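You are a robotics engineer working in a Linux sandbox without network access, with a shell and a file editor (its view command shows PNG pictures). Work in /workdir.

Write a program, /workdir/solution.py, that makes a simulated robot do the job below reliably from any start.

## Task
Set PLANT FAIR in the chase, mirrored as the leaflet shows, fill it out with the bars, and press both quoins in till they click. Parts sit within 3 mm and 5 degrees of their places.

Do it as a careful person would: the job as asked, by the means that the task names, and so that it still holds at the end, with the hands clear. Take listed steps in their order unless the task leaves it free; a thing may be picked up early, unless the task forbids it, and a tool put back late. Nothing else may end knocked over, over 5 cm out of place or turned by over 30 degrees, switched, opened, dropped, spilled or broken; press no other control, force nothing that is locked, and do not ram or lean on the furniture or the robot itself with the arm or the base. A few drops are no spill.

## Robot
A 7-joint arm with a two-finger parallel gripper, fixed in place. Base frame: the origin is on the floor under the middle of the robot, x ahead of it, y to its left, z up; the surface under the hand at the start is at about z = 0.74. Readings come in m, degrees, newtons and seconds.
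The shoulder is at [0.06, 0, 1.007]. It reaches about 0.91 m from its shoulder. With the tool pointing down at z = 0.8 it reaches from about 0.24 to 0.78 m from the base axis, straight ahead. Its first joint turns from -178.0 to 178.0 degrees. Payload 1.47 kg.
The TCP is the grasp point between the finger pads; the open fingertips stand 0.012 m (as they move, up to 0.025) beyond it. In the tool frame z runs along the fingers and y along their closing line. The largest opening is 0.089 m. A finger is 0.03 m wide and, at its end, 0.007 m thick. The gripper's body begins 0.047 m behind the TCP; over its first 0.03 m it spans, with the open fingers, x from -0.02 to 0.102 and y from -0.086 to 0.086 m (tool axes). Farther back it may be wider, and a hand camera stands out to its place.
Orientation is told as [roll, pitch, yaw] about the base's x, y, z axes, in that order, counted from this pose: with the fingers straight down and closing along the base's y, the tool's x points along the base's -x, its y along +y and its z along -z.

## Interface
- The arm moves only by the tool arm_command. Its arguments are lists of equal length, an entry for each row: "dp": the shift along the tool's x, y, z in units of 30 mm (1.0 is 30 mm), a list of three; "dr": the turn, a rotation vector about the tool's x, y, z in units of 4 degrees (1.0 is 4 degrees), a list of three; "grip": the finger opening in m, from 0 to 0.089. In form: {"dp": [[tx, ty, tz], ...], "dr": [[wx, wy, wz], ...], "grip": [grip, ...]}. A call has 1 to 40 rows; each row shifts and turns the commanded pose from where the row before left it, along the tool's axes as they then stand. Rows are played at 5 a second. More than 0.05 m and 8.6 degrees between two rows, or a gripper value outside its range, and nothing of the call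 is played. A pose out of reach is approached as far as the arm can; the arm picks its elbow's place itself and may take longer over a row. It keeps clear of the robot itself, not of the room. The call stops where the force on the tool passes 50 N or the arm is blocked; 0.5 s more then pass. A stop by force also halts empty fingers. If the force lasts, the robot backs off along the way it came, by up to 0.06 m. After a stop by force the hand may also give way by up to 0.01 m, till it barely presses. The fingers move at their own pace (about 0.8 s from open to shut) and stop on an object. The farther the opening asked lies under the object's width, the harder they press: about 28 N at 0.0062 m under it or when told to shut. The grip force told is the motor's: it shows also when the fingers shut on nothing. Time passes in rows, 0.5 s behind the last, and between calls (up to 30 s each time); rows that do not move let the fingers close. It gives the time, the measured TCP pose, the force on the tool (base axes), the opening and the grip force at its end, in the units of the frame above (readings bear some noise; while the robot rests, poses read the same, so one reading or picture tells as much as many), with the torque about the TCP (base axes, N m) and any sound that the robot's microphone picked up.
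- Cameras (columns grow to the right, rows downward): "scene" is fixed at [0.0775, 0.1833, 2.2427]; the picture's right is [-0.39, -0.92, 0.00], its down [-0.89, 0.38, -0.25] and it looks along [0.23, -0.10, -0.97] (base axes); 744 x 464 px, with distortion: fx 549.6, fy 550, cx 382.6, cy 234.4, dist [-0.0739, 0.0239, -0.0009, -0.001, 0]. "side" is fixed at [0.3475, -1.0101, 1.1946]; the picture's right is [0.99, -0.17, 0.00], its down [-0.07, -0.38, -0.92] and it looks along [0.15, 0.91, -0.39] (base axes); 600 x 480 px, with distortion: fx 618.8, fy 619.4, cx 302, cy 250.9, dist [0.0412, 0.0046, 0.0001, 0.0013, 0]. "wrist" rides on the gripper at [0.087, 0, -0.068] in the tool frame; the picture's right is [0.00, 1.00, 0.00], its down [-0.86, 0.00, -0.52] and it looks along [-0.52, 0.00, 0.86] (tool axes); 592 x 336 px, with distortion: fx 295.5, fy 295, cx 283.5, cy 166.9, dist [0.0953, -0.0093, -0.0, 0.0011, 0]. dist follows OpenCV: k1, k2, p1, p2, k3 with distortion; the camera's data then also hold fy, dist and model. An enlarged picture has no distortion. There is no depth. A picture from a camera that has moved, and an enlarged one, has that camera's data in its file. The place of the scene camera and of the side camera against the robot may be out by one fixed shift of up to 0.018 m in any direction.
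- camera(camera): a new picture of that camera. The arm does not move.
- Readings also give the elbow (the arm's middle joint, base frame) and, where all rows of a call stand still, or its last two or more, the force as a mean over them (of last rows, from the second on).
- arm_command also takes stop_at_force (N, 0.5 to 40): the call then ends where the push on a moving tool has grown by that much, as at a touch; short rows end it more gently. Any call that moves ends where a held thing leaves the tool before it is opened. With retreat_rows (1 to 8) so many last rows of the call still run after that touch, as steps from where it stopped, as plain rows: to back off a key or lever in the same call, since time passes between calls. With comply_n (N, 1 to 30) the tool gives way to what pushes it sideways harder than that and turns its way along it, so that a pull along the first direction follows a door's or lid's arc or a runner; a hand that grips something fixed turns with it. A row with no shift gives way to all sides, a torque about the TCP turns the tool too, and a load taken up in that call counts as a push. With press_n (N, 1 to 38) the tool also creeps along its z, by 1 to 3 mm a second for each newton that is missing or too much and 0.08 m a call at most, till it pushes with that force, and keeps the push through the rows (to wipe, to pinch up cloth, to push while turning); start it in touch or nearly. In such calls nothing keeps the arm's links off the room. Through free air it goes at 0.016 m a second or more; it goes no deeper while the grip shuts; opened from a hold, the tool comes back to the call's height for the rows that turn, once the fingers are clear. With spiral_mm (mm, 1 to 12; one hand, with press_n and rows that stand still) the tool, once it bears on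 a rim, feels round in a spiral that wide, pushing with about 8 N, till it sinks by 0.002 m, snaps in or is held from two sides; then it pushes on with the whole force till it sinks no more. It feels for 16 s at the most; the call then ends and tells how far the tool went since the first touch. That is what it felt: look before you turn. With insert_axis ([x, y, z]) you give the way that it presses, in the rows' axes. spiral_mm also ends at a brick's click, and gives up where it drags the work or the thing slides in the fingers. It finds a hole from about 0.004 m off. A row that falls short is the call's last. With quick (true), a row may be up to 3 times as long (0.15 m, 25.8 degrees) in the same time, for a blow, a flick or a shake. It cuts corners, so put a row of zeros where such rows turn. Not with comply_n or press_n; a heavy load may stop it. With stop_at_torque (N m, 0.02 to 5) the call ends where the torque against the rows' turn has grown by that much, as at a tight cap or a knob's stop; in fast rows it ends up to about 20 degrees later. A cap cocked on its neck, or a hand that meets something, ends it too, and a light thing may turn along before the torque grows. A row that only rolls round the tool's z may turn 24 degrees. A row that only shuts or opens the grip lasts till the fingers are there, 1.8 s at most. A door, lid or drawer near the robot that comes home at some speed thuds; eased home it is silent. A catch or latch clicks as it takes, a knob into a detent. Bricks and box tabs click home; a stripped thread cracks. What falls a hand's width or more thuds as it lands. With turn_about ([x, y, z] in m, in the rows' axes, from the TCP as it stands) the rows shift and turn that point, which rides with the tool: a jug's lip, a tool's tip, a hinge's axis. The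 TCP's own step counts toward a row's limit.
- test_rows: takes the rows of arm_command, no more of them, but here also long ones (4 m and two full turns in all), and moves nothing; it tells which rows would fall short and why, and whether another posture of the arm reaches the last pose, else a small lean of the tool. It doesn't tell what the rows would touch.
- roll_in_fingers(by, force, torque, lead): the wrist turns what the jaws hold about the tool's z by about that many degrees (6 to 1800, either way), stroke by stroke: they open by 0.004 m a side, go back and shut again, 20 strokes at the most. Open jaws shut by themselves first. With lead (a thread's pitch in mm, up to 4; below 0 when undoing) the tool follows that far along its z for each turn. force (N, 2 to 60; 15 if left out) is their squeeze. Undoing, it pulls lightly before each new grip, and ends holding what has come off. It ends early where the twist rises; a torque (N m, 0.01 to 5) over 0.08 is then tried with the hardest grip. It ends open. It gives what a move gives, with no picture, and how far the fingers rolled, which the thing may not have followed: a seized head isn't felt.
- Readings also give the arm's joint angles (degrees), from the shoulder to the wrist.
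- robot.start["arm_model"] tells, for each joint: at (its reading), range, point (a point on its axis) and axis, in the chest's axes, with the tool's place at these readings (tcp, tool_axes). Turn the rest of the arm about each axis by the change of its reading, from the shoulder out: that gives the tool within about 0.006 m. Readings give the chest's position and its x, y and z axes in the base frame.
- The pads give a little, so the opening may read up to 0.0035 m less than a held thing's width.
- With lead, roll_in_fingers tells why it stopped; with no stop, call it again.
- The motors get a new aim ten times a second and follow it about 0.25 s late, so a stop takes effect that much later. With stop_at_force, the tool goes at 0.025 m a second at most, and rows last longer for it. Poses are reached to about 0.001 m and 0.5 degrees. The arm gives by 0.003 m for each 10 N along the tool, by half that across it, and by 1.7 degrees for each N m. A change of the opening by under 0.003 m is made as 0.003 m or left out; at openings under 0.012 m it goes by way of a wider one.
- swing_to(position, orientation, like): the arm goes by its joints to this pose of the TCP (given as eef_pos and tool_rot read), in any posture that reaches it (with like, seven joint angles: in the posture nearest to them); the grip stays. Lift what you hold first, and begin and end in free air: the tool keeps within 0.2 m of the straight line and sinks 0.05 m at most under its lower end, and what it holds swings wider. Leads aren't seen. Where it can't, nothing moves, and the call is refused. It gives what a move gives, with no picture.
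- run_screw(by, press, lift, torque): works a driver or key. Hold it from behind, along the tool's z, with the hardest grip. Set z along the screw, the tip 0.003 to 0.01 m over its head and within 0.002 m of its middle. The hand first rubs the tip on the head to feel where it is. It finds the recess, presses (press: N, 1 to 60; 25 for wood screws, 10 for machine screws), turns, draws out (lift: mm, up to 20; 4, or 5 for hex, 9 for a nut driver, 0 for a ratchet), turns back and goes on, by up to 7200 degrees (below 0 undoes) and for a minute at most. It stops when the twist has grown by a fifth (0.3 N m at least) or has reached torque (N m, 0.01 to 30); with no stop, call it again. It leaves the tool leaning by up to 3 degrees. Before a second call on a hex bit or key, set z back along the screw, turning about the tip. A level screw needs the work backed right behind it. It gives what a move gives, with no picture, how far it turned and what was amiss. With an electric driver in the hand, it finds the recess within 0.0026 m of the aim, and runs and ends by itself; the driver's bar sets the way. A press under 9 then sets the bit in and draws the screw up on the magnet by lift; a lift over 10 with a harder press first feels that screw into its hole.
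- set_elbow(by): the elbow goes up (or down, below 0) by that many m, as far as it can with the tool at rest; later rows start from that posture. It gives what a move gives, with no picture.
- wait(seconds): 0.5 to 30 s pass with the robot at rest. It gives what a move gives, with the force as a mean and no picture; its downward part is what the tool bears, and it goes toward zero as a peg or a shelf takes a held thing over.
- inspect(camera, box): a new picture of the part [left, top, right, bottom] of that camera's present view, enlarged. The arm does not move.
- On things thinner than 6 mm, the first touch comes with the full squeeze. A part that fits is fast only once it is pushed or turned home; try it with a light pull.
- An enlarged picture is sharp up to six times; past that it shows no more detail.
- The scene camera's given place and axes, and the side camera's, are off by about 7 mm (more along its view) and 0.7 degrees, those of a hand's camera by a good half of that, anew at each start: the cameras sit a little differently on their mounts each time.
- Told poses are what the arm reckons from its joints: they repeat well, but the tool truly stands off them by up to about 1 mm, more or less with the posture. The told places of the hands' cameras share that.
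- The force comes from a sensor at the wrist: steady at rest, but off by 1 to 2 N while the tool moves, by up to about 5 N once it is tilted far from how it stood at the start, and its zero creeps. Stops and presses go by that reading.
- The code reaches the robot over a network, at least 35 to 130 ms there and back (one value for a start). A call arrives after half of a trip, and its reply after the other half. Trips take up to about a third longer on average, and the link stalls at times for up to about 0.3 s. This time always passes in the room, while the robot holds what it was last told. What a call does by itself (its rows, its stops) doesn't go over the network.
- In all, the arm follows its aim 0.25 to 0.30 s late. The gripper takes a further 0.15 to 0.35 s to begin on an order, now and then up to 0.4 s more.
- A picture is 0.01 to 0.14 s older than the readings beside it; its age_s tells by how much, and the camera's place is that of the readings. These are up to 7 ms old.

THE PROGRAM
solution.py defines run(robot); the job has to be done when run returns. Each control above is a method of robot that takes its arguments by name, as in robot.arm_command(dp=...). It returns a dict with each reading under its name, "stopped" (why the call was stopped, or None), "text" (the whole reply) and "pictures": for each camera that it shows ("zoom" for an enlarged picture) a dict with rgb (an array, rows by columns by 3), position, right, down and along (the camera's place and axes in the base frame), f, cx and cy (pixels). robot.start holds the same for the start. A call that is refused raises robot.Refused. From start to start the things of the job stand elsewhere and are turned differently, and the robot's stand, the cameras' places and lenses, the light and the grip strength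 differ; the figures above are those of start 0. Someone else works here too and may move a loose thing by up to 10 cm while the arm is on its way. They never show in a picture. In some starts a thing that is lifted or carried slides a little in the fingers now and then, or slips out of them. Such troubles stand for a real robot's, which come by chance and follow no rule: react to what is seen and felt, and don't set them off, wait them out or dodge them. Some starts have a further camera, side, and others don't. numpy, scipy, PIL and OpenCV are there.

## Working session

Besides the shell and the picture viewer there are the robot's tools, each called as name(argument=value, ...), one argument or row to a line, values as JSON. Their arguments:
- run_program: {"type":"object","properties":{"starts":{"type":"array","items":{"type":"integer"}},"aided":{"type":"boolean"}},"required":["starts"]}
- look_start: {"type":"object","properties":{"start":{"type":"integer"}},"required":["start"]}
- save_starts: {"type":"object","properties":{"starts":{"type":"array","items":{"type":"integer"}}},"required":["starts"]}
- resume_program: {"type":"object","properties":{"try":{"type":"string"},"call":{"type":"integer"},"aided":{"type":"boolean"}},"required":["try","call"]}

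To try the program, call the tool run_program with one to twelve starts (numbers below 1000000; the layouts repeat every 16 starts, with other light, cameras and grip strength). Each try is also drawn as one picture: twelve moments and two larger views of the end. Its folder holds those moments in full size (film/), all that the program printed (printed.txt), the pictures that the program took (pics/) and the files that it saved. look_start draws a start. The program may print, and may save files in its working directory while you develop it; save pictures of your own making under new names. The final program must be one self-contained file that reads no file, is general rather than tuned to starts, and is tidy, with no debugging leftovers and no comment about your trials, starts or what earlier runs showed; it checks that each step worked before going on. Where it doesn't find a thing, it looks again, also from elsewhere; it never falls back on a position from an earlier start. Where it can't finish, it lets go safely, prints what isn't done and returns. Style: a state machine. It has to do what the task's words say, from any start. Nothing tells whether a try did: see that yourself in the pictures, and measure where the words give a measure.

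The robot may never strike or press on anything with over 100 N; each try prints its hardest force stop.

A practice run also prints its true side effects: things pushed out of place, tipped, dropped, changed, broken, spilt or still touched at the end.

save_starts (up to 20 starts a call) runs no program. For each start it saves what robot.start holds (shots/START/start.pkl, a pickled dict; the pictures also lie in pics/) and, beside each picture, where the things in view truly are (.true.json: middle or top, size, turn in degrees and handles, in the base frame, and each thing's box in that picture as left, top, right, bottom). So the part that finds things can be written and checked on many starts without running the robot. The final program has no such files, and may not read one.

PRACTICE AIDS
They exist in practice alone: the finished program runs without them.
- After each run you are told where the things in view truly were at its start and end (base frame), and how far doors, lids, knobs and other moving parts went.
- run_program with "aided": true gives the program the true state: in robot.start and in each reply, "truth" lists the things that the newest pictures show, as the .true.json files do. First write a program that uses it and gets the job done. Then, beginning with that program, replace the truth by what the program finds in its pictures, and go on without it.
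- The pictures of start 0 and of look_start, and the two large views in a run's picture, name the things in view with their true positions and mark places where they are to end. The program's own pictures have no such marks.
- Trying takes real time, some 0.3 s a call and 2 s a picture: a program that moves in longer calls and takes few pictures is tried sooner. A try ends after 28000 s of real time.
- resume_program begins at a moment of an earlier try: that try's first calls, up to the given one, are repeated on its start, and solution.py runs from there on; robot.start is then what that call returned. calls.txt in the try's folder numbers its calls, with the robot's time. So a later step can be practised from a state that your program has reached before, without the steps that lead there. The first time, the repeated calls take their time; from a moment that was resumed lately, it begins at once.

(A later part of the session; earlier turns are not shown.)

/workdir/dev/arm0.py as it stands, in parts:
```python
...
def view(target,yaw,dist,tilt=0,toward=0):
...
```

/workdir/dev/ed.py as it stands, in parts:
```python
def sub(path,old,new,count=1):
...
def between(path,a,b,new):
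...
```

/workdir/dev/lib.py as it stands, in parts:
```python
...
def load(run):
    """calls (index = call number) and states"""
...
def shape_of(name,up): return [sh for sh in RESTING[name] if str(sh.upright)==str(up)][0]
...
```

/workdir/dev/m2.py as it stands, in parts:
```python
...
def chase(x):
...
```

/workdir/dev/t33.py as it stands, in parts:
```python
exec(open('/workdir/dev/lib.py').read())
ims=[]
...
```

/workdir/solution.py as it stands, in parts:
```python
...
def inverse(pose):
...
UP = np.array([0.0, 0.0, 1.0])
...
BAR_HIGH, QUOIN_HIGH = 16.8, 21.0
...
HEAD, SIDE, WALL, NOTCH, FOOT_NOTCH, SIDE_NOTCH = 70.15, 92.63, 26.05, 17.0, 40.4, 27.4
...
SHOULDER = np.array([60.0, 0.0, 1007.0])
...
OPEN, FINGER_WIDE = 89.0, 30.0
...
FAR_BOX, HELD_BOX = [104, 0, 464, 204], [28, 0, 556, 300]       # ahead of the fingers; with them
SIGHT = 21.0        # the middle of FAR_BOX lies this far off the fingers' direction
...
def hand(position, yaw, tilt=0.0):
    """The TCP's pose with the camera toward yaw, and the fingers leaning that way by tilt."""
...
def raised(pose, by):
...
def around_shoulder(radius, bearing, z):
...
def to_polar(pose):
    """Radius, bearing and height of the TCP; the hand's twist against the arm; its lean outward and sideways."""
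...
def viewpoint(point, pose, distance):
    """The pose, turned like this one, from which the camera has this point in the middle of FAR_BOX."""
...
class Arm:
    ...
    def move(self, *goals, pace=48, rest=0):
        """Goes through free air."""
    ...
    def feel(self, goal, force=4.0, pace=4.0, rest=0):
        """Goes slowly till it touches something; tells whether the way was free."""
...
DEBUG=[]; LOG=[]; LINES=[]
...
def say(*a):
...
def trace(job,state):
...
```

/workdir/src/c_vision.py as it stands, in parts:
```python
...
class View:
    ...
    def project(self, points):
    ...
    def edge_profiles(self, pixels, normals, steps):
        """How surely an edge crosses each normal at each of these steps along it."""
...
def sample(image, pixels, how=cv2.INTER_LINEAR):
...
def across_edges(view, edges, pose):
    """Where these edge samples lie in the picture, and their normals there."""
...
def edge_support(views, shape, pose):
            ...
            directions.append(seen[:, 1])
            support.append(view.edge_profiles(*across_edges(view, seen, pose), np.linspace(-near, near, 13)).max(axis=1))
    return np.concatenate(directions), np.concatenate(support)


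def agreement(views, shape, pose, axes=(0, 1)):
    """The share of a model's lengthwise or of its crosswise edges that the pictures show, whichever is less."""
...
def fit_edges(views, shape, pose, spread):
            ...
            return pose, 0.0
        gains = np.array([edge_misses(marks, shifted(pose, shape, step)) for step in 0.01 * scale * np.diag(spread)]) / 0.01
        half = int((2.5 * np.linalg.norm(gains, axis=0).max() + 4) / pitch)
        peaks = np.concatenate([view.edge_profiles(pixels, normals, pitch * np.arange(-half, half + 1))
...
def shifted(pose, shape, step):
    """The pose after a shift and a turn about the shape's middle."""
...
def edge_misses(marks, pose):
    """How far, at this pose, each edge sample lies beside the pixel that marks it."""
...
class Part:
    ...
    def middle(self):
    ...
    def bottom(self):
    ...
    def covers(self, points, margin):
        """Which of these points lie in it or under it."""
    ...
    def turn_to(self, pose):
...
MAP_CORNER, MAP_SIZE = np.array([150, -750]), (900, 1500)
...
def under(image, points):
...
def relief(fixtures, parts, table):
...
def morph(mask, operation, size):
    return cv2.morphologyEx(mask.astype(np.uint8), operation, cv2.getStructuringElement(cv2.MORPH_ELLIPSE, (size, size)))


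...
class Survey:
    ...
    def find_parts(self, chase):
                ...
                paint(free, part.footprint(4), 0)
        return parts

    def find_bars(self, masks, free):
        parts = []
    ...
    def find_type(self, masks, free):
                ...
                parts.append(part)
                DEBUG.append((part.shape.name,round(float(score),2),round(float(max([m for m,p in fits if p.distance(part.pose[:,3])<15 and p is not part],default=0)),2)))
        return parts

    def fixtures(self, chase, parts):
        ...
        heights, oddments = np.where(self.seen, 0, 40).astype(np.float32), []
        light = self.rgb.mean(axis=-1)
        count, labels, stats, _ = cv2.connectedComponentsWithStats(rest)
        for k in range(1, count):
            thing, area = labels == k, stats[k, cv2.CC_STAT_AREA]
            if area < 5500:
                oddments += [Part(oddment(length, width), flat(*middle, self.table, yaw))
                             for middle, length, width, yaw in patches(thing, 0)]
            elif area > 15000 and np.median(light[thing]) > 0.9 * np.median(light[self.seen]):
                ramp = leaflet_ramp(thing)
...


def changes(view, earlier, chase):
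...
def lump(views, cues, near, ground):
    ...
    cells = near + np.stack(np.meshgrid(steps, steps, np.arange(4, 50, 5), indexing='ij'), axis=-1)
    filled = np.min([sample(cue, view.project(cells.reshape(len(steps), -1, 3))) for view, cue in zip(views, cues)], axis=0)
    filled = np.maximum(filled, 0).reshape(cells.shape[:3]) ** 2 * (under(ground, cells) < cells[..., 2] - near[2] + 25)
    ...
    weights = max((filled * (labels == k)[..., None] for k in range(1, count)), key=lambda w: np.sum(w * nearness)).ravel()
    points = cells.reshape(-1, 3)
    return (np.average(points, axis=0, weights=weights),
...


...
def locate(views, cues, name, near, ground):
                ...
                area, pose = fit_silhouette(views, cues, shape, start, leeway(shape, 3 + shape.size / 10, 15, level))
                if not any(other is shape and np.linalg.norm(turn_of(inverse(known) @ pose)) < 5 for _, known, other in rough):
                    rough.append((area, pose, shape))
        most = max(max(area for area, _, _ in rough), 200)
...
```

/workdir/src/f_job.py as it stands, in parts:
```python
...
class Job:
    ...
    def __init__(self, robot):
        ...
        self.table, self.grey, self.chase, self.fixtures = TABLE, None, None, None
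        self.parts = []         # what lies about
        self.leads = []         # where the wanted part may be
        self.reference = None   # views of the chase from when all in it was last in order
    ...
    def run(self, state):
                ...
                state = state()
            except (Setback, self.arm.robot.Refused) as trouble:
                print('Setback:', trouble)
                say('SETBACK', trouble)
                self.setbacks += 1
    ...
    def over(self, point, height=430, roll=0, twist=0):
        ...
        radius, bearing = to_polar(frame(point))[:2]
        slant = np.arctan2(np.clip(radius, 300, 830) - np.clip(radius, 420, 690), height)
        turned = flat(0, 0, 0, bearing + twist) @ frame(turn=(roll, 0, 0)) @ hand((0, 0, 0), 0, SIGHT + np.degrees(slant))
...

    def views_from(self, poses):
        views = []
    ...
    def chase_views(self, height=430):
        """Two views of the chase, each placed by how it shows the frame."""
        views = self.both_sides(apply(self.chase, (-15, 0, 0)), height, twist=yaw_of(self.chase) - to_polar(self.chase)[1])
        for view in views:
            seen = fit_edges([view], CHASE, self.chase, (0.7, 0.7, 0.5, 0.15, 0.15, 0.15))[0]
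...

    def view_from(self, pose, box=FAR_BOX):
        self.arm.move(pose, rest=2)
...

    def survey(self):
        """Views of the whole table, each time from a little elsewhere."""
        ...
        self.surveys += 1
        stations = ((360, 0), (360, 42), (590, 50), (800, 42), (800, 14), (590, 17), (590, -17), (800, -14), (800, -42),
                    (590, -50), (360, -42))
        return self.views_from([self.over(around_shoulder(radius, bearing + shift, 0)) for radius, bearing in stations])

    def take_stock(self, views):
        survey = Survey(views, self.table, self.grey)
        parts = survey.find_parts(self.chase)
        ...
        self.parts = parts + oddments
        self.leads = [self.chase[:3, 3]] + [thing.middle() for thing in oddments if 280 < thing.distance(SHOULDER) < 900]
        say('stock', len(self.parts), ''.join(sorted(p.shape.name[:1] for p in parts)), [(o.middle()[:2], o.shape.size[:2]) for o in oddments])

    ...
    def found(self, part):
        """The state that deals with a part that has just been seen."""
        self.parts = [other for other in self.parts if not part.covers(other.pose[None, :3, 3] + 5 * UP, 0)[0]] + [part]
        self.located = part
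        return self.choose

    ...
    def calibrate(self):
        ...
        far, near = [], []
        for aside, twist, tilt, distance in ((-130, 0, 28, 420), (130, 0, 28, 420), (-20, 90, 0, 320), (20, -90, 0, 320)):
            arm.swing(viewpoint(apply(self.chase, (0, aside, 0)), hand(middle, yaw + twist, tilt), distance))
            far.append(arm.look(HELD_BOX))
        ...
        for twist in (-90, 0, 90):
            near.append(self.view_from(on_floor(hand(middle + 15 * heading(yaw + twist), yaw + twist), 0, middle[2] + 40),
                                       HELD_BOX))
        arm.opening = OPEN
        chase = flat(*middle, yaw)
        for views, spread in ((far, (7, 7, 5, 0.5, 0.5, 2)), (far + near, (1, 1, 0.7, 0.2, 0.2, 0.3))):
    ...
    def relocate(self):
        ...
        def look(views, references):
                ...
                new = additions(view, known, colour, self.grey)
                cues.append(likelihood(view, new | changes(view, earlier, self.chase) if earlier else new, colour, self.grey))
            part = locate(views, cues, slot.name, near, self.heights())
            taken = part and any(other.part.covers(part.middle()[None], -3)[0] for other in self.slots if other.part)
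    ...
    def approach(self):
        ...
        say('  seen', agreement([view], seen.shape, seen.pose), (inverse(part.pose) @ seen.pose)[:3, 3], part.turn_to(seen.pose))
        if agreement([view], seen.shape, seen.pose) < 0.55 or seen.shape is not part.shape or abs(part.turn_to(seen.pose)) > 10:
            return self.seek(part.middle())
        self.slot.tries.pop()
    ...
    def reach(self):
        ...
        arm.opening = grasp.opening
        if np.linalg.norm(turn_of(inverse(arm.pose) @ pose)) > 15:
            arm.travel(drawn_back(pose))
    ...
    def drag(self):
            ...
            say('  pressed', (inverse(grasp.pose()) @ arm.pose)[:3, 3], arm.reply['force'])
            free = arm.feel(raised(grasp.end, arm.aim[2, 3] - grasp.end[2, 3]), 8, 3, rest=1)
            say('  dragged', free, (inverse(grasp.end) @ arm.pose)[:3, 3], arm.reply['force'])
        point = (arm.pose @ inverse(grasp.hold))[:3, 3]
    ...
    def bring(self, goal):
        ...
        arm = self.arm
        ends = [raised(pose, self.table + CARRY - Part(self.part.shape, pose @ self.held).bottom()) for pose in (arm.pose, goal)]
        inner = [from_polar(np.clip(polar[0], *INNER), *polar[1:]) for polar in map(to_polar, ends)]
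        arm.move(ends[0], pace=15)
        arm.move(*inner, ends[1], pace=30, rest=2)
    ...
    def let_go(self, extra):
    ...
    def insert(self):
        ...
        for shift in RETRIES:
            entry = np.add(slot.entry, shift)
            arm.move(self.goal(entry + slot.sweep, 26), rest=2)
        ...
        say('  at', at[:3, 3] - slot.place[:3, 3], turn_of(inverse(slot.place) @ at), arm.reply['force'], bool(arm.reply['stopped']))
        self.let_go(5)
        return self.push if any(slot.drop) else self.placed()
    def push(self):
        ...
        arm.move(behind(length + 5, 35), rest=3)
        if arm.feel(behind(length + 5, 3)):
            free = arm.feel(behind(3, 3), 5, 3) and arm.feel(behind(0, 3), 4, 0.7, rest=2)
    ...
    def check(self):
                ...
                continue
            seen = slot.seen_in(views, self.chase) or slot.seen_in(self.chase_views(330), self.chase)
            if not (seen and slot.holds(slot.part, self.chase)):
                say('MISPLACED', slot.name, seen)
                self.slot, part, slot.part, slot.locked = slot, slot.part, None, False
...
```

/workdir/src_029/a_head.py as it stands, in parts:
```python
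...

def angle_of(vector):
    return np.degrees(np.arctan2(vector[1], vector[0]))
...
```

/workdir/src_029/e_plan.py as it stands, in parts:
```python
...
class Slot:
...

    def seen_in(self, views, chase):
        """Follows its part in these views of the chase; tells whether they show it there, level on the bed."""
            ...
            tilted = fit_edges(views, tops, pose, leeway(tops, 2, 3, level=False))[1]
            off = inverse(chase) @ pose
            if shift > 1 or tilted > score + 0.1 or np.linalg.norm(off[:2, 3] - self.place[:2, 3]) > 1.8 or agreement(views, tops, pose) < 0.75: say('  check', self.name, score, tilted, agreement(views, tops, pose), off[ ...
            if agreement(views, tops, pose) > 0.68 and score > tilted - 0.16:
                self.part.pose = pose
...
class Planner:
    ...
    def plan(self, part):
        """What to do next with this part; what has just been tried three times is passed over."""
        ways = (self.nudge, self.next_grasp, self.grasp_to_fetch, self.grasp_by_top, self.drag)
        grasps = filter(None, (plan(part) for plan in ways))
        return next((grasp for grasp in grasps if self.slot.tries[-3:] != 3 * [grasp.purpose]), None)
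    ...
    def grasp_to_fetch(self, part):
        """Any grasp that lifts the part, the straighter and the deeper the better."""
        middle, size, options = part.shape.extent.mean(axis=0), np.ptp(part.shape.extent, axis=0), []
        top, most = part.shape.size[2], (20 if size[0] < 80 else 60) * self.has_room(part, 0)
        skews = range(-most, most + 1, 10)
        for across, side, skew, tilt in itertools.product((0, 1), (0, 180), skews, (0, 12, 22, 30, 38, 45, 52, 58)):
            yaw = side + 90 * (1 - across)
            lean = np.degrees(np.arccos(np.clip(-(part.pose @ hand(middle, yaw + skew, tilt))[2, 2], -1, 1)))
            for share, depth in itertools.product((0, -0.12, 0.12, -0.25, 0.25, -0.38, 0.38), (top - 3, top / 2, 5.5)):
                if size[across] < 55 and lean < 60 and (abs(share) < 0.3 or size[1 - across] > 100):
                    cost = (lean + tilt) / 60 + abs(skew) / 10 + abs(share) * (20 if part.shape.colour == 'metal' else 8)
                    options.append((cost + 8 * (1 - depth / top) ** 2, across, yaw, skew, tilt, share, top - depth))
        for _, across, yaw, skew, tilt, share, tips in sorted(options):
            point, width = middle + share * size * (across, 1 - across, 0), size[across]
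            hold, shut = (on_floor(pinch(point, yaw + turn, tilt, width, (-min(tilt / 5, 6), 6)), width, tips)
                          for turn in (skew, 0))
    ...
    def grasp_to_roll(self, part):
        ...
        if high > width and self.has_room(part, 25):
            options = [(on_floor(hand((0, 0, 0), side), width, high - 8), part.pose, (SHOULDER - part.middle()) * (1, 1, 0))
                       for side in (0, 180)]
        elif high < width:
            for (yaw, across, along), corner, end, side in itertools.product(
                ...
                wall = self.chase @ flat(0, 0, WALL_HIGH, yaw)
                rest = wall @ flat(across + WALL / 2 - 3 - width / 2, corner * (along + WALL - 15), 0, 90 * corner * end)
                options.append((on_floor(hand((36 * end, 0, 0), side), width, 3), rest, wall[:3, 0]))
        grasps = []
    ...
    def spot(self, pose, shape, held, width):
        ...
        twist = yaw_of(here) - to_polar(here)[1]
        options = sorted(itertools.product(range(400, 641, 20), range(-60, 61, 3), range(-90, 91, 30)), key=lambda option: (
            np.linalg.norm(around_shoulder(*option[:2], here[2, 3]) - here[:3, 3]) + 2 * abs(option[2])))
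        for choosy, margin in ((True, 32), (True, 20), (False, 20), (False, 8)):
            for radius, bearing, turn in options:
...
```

```bash
cd /workdir && cat > /tmp/e7.py <<'EOF'
import sys; sys.path.insert(0,'/workdir/dev')
from ed import *
# leaflet by where it stands
sub('c_vision.py','''        light = self.rgb.mean(axis=-1)
''','')
sub('c_vision.py','''        for k in range(1, count):
            thing, area = labels == k, stats[k, cv2.CC_STAT_AREA]
''','''        for k in range(1, count):
            thing, (_, front, wide, _, area) = labels == k, stats[k]
''')
sub('c_vision.py','elif area > 15000 and np.median(light[thing]) > 0.9 * np.median(light[self.seen]):','elif area > 15000 and wide > 200 and front + MAP_CORNER[0] > chase[0, 3]:')
between('c_vision.py','''                DEBUG.append(''','''        return parts

    def fixtures''','')
# seen_in without the chase
sub('e_plan.py','def seen_in(self, views, chase):','def seen_in(self, views):')
between('e_plan.py','''            off = inverse(chase) @ pose''','''            if agreement(views, tops, pose) > 0.68''','''            say('  check', self.name, score, tilted, agreement(views, tops, pose)) if shift > 1 or agreement(views, tops, pose) < 0.75 else 0
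''')
sub('f_job.py','slot.seen_in(views, self.chase) or slot.seen_in(self.chase_views(330), self.chase)','slot.seen_in(views) or slot.seen_in(self.chase_views(330))')
sub('f_job.py',"say('MISPLACED', slot.name, seen)","say('MISPLACED', slot.name, seen, (inverse(self.chase) @ slot.part.pose - slot.place)[:2, 3])")
sub('f_job.py','free = arm.feel(raised(grasp.end, arm.aim','arm.feel(raised(grasp.end, arm.aim')
sub('f_job.py',"say('  dragged', free,","say('  dragged', not arm.reply['stopped'],")
between('f_job.py','''            entry = np.add(slot.entry, shift)''','''        self.let_go(5)''','''            entry = shift + slot.entry
            arm.move(self.goal(entry + slot.sweep, 26), rest=2)
            if any(slot.sweep) and arm.feel(self.goal(entry + slot.sweep, BAR_HIGH + 1.7), 3, 2.5, rest=2):
                arm.feel(self.goal(entry, BAR_HIGH + 1.7), 5, 1, rest=2)
            arm.feel(self.goal(entry, foot), 2.5, 1 if any(slot.sweep) else 2.5, rest=2)
            reached = (arm.pose @ self.held - self.chase)[2, 3]
            say('  down', not arm.reply['stopped'], foot, (inverse(self.chase) @ arm.pose @ self.held - slot.place)[:3, 3], arm.reply['force'])
            if reached < max(foot + 1.7, 8):
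                break
        else:
            return self.set_aside
        if slot.entry != slot.drop:
            arm.feel(self.goal(slot.drop, max(foot, reached)), 5, 1, rest=2)
        say('  at', (inverse(self.chase) @ arm.pose @ self.held - slot.place)[:3, 3], arm.reply['force'], bool(arm.reply['stopped']))
''')
between('f_job.py','''        if arm.feel(behind(length + 5, 3)):''','''        away = ''','''        if arm.feel(behind(length + 5, 3)) and arm.feel(behind(3, 3), 5, 3):
            arm.feel(behind(0, 3), 4, 0.7, rest=2)
        say('  push', not arm.reply['stopped'], (inverse(self.chase) @ arm.pose)[:3, 3] - (inverse(self.chase) @ behind(0, 3))[:3, 3], arm.reply['force'])
''')
sub('f_job.py','''        self.parts = []         # what lies about
''','''        self.views = []         # of the whole table, from before the camera's seat was known
        self.parts = []         # what lies about
''')
sub('f_job.py','except (Setback, self.arm.robot.Refused) as trouble:','except (Setback, self.arm.robot.Refused, ValueError, cv2.error) as trouble:')
sub('f_job.py',"say('SETBACK', trouble)","say('SETBACK', trouble, '' if isinstance(trouble, Setback) else __import__('traceback').format_exc())")
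EOF
python3 /tmp/e7.py
cat > final.sh <<'EOF'
#!/bin/sh
# the clean build: no recorder, no say/trace lines
cd /workdir && cat src/[a-y]_*.py | grep -v "^ *say(\|^ *trace(" | python3 -c "import sys; open('solution.py','w').write(sys.stdin.read().rstrip()+'\n')" && python3 dev/lint.py solution.py
EOF
cat > dev/lint.py <<'EOF'
import ast,sys,builtins,symtable,re
src=open(sys.argv[1]).read(); tree=ast.parse(src); print(len(src.splitlines()),'lines')
for i,l in enumerate(src.splitlines(),1):
    if len(l)>120: print('long',i,len(l))
    if l!=l.rstrip(): print('trailing',i)
top=symtable.symtable(src,'x','exec'); defined={s.get_name() for s in top.get_symbols() if s.is_assigned() or s.is_imported() or s.is_namespace()}
def walk(t):
    for s in t.get_symbols():
        if s.is_global() and s.is_referenced() and s.get_name() not in defined and not hasattr(builtins,s.get_name()): print('undefined',s.get_name(),t.get_name())
    for c in t.get_children(): walk(c)
walk(top)
words=re.findall(r'\w+',src)
for n in ast.walk(tree):
    if isinstance(n,(ast.FunctionDef,ast.ClassDef)) and words.count(n.name)<2 and not n.name.startswith('__'): print('unused def',n.name)
    if isinstance(n,ast.FunctionDef):
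        st={x.id for x in ast.walk(n) if isinstance(x,ast.Name) and isinstance(x.ctx,ast.Store)}|{a.arg for a in n.args.args}; ld={x.id for x in ast.walk(n) if isinstance(x,ast.Name) and isinstance(x.ctx,ast.Load)}
        if st-ld-{'_','self'}: print('unused var',n.name,st-ld-{'_','self'})
for d in defined:
    if words.count(d)<2: print('unused name',d)
EOF
chmod +x final.sh; ./final.sh; python3 dev/t33.py 030_start44 030_start46 030_start45 030_start35
```

```text
1641 lines
long 294 121
long 322 124
long 448 121
long 703 124
long 705 121
long 709 123
long 747 127
long 1095 121
long 1140 124
long 1146 121
long 1194 124
long 1252 122
long 1253 121
long 1268 123
long 1291 121
long 1341 122
long 1350 122
long 1380 126
long 1420 128
long 1482 129
undefined self top
030_start44 19 2 float64
030_start46 19 2 float64
030_start45 19 3 float64
030_start35 19 2 float64
```

```bash
cd /workdir && cat > /tmp/e8.py <<'EOF'
import sys; sys.path.insert(0,'/workdir/dev')
from ed import *
sub('c_vision.py','''            support.append(view.edge_profiles(*across_edges(view, seen, pose), np.linspace(-near, near, 13)).max(axis=1))
''','''            profiles = view.edge_profiles(*across_edges(view, seen, pose), np.linspace(-near, near, 13))
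            support.append(profiles.max(axis=1))
''')
sub('c_vision.py','''        gains = np.array([edge_misses(marks, shifted(pose, shape, step)) for step in 0.01 * scale * np.diag(spread)]) / 0.01
''','''        steps = 0.01 * scale * np.diag(spread)
        gains = np.array([edge_misses(marks, shifted(pose, shape, step)) for step in steps]) / 0.01
''')
sub('c_vision.py','''    return cv2.morphologyEx(mask.astype(np.uint8), operation, cv2.getStructuringElement(cv2.MORPH_ELLIPSE, (size, size)))
''','''    disc = cv2.getStructuringElement(cv2.MORPH_ELLIPSE, (size, size))
    return cv2.morphologyEx(mask.astype(np.uint8), operation, disc)
''')
between('c_vision.py','''    filled = np.min([sample(cue''','''    points = cells.reshape(-1, 3)''','''    sheet = cells.reshape(len(steps), -1, 3)
    filled = np.min([sample(cue, view.project(sheet)) for view, cue in zip(views, cues)], axis=0)
    filled = np.maximum(filled, 0).reshape(cells.shape[:3]) ** 2 * (under(ground, cells) < cells[..., 2] - near[2] + 25)
    plan = morph(morph(filled.sum(axis=-1) > 1, cv2.MORPH_OPEN, 2), cv2.MORPH_CLOSE, 5)
    count, labels = cv2.connectedComponents(plan)
    if count < 2:
        return None
    nearness = np.exp(-np.sum((cells - near) ** 2, axis=-1) / (2 * 70 ** 2))
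    lumps = (filled * (labels == k)[..., None] for k in range(1, count))
    weights = max(lumps, key=lambda each: np.sum(each * nearness)).ravel()
''')
sub('c_vision.py','''                if not any(other is shape and np.linalg.norm(turn_of(inverse(known) @ pose)) < 5 for _, known, other in rough):
''','''                if all(other is not shape or angle_between(known, pose) >= 5 for _, known, other in rough):
''')
sub('a_head.py','''def angle_of(vector):''','''def angle_between(a, b):
    return np.linalg.norm(turn_of(inverse(a) @ b))


def angle_of(vector):''')
sub('f_job.py','if np.linalg.norm(turn_of(inverse(arm.pose) @ pose)) > 15:','if angle_between(arm.pose, pose) > 15:')
sub('e_plan.py','''            options = [(on_floor(hand((0, 0, 0), side), width, high - 8), part.pose, (SHOULDER - part.middle()) * (1, 1, 0))
                       for side in (0, 180)]
''','''            toward = (SHOULDER - part.middle()) * (1, 1, 0)
            options = [(on_floor(hand((0, 0, 0), side), width, high - 8), part.pose, toward) for side in (0, 180)]
''')
sub('e_plan.py','''                rest = wall @ flat(across + WALL / 2 - 3 - width / 2, corner * (along + WALL - 15), 0, 90 * corner * end)
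''','''                x, y = across + WALL / 2 - 3 - width / 2, corner * (along + WALL - 15)
                rest = wall @ flat(x, y, 0, 90 * corner * end)
''')
sub('e_plan.py','''        options = sorted(itertools.product(range(400, 641, 20), range(-60, 61, 3), range(-90, 91, 30)), key=lambda option: (
            np.linalg.norm(around_shoulder(*option[:2], here[2, 3]) - here[:3, 3]) + 2 * abs(option[2])))
''','''
        def detour(option):
            return np.linalg.norm(around_shoulder(*option[:2], here[2, 3]) - here[:3, 3]) + 2 * abs(option[2])
        options = sorted(itertools.product(range(400, 641, 20), range(-60, 61, 3), range(-90, 91, 30)), key=detour)
''')
sub('e_plan.py','''        ways = (self.nudge, self.next_grasp, self.grasp_to_fetch, self.grasp_by_top, self.drag)
''','''        ways = (self.nudge, self.next_grasp, self.grasp_to_fetch, self.grasp_by_top, self.drag)
''')
between('e_plan.py','''        middle, size, options = part.shape.extent.mean''','''        for _, across, yaw, skew, tilt, share, tips in sorted(options):''','''        middle, size, options = part.shape.extent.mean(axis=0), np.ptp(part.shape.extent, axis=0), []
        top, most = part.shape.size[2], (20 if size[0] < 80 else 60) * self.has_room(part, 0)
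        skews, tilts = range(-most, most + 1, 10), (0, 12, 22, 30, 38, 45, 52, 58)
        shares, depths = (0, -0.12, 0.12, -0.25, 0.25, -0.38, 0.38), (top - 3, top / 2, 5.5)
        heavy = part.shape.colour == 'metal'
        for across, side, skew, tilt in itertools.product((0, 1), (0, 180), skews, tilts):
            yaw = side + 90 * (1 - across)
            lean = np.degrees(np.arccos(np.clip(-(part.pose @ hand(middle, yaw + skew, tilt))[2, 2], -1, 1)))
            for share, depth in itertools.product(shares, depths):
                if size[across] < 55 and lean < 60 and (abs(share) < 0.3 or size[1 - across] > 100):
                    cost = (lean + tilt) / 60 + abs(skew) / 10 + abs(share) * (20 if heavy else 8)
                    options.append((cost + 8 * (1 - depth / top) ** 2, across, yaw, skew, tilt, share, top - depth))
''')
between('f_job.py','''        slant = np.arctan2(np.clip(radius, 300, 830)''','''    def views_from''','''        radius = np.clip(radius, 300, 830)
        slant = np.arctan2(radius - np.clip(radius, 420, 690), height)
        turned = hand((0, 0, 0), 0, SIGHT + np.degrees(slant))
        turned = flat(0, 0, 0, bearing + twist) @ frame(turn=(roll, 0, 0)) @ turned
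        return viewpoint(around_shoulder(radius, bearing, self.table), turned, height / np.cos(slant))

''')
sub('f_job.py','''        views = self.both_sides(apply(self.chase, (-15, 0, 0)), height, twist=yaw_of(self.chase) - to_polar(self.chase)[1])
''','''        twist = yaw_of(self.chase) - to_polar(self.chase)[1]
        views = self.both_sides(apply(self.chase, (-15, 0, 0)), height, twist=twist)
''')
between('f_job.py','''        stations = ((360, 0)''','''    def take_stock''','''        stations = ((360, 0), (360, 42), (590, 50), (800, 42), (800, 14), (590, 17),
                    (590, -17), (800, -14), (800, -42), (590, -50), (360, -42))
        points = [around_shoulder(radius, bearing + shift, 0) for radius, bearing in stations]
        return self.views_from([self.over(point) for point in points])

''')
sub('f_job.py','''        self.leads = [self.chase[:3, 3]] + [thing.middle() for thing in oddments if 280 < thing.distance(SHOULDER) < 900]
''','''        self.leads = [self.chase[:3, 3]] + [odd.middle() for odd in oddments if 280 < odd.distance(SHOULDER) < 900]
''')
sub('f_job.py','''        self.parts = [other for other in self.parts if not part.covers(other.pose[None, :3, 3] + 5 * UP, 0)[0]] + [part]
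''','''        self.parts = [other for other in self.parts if not part.covers(other.pose[None, :3, 3] + 5 * UP, 0)[0]]
        self.parts.append(part)
''')
sub('f_job.py','''        for aside, twist, tilt, distance in ((-130, 0, 28, 420), (130, 0, 28, 420), (-20, 90, 0, 320), (20, -90, 0, 320)):
''','''        stations = ((-130, 0, 28, 420), (130, 0, 28, 420), (-20, 90, 0, 320), (20, -90, 0, 320))
        for aside, twist, tilt, distance in stations:
''')
between('f_job.py','''            near.append(self.view_from(''','''        arm.opening = OPEN
        chase = flat''','''            arm.move(on_floor(hand(middle + 15 * heading(yaw + twist), yaw + twist), 0, middle[2] + 40), rest=2)
            near.append(arm.look(HELD_BOX))
''')
between('f_job.py','''    def view_from(self''','''    def survey(self)''','')
sub('f_job.py','''                cues.append(likelihood(view, new | changes(view, earlier, self.chase) if earlier else new, colour, self.grey))
''','''                if earlier:
                    new |= changes(view, earlier, self.chase)
                cues.append(likelihood(view, new, colour, self.grey))
''')
sub('f_job.py','''        if agreement([view], seen.shape, seen.pose) < 0.55 or seen.shape is not part.shape or abs(part.turn_to(seen.pose)) > 10:
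''','''        same = seen.shape is part.shape and abs(part.turn_to(seen.pose)) < 10
        if not same or agreement([view], seen.shape, seen.pose) < 0.55:
''')
sub('f_job.py','''        ends = [raised(pose, self.table + CARRY - Part(self.part.shape, pose @ self.held).bottom()) for pose in (arm.pose, goal)]
''','''        ends = [raised(pose, self.table + CARRY - Part(self.part.shape, pose @ self.held).bottom())
                for pose in (arm.pose, goal)]
''')
EOF
python3 /tmp/e8.py; ./final.sh; awk 'length>120' solution.py
```

```text
1662 lines
undefined self top
```

```bash
cd /workdir && python3 - <<'EOF'
import pickle,glob
print({tuple(round(x,3) for x in pickle.load(open(f,'rb'))['chest position']) if 'chest position' in pickle.load(open(f,'rb')) else tuple(pickle.load(open(f,'rb')).keys()) for f in glob.glob('shots/*/start.pkl')})
EOF
cat > dev/t37.py <<'EOF'
exec(open('/workdir/dev/lib.py').read())
from multiprocessing import Pool
cv2.setNumThreads(1)
def one(seed):
    rng=np.random.default_rng(seed); s=int(rng.choice([8,9,10,11,12,13,14,15]))
    ch,fix,P=pickle.load(open(f'/workdir/dev/world{s}.pkl','rb')); fix=fix.astype('float32')
    slots=forme(); slot=slots[rng.integers(len(slots))]
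    others=[Part(shape_of(n,u),p) for n,u,p in P if n!=slot.name]
    H=relief(fix,others,740)
    shape=RESTING[slot.name][1 if 'quoin' in slot.name else 0]
    while True:
        r=rng.uniform(*eval(sys.argv[1])); part=Part(shape,flat(*around_shoulder(r,rng.uniform(-60,60),740),rng.uniform(-180,180)))
        if not under(H,part.area(float(sys.argv[2]))).any() and abs(part.pose[1,3])<630: break
    pl=Planner(H,740,slot,ch); t=time.time(); steps=[]
    for _ in range(5):
        g=pl.plan(part); steps.append(g and g.purpose)
        if not g or g.purpose!='drag': break
        slot.tries.append('drag'); part=Part(shape,g.end@inverse(g.hold)); part.pose[2,3]=740
    if g and g.purpose=='fetch': steps.append(pl.spot(g.pose(),shape,inverse(g.hold),g.width) is not None)
    return s,slot.name,round(r),part.pose[:2,3].round().tolist(),round(yaw_of(part.pose)),steps,round(time.time()-t,1)
with Pool(2) as pool: R=pool.map(one,range(int(sys.argv[3])),1)
from collections import Counter
print(Counter(str(r[5]) for r in R),max(r[-1] for r in R))
for r in R:
    if not r[5][-1] or r[5][-1]=='drag': print(r)
EOF
timeout 550 python3 dev/t37.py "(800,900)" 12 300 | cut -c1-400
```

```text
{(0.0, -0.0, 1.007)}
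Counter({"['fetch', True]": 269, '[None]': 19, "['drag', 'fetch', True]": 12}) 1.6
(11, 'R', 899, [924.0, 247.0], 63, [None], 0.8)
(15, 'A', 890, [805.0, 486.0], -99, [None], 1.0)
(13, 'L', 899, [895.0, -333.0], 104, [None], 1.0)
(15, 'L', 899, [885.0, 355.0], -18, [None], 1.0)
(14, 'flower', 866, [922.0, -85.0], -176, [None], 0.7)
(15, 'R', 893, [830.0, -453.0], -69, [None], 1.0)
(12, 'L', 896, [886.0, -348.0], -140, [None], 1.0)
(8, 'A', 899, [749.0, -577.0], 114, [None], 1.0)
(11, 'T', 897, [834.0, -453.0], -109, [None], 1.0)
(11, 'long quoin', 894, [859.0, -401.0], -102, [None], 0.6)
(13, 'A', 887, [901.0, -281.0], 115, [None], 0.7)
(11, 'flower', 882, [917.0, 206.0], -104, [None], 0.7)
(11, 'short quoin', 899, [720.0, -610.0], 129, [None], 1.0)
(11, 'long wooden bar', 889, [817.0, 468.0], 126, [None], 1.6)
(14, 'T', 899, [948.0, -141.0], -146, [None], 0.8)
(12, 'flower', 894, [937.0, -171.0], -14, [None], 0.7)
(13, 'short wooden bar', 895, [868.0, 386.0], 130, [None], 1.5)
(14, 'I', 891, [717.0, 602.0], 146, [None], 1.0)
(13, 'flower', 889, [907.0, -273.0], 121, [None], 0.7)
```

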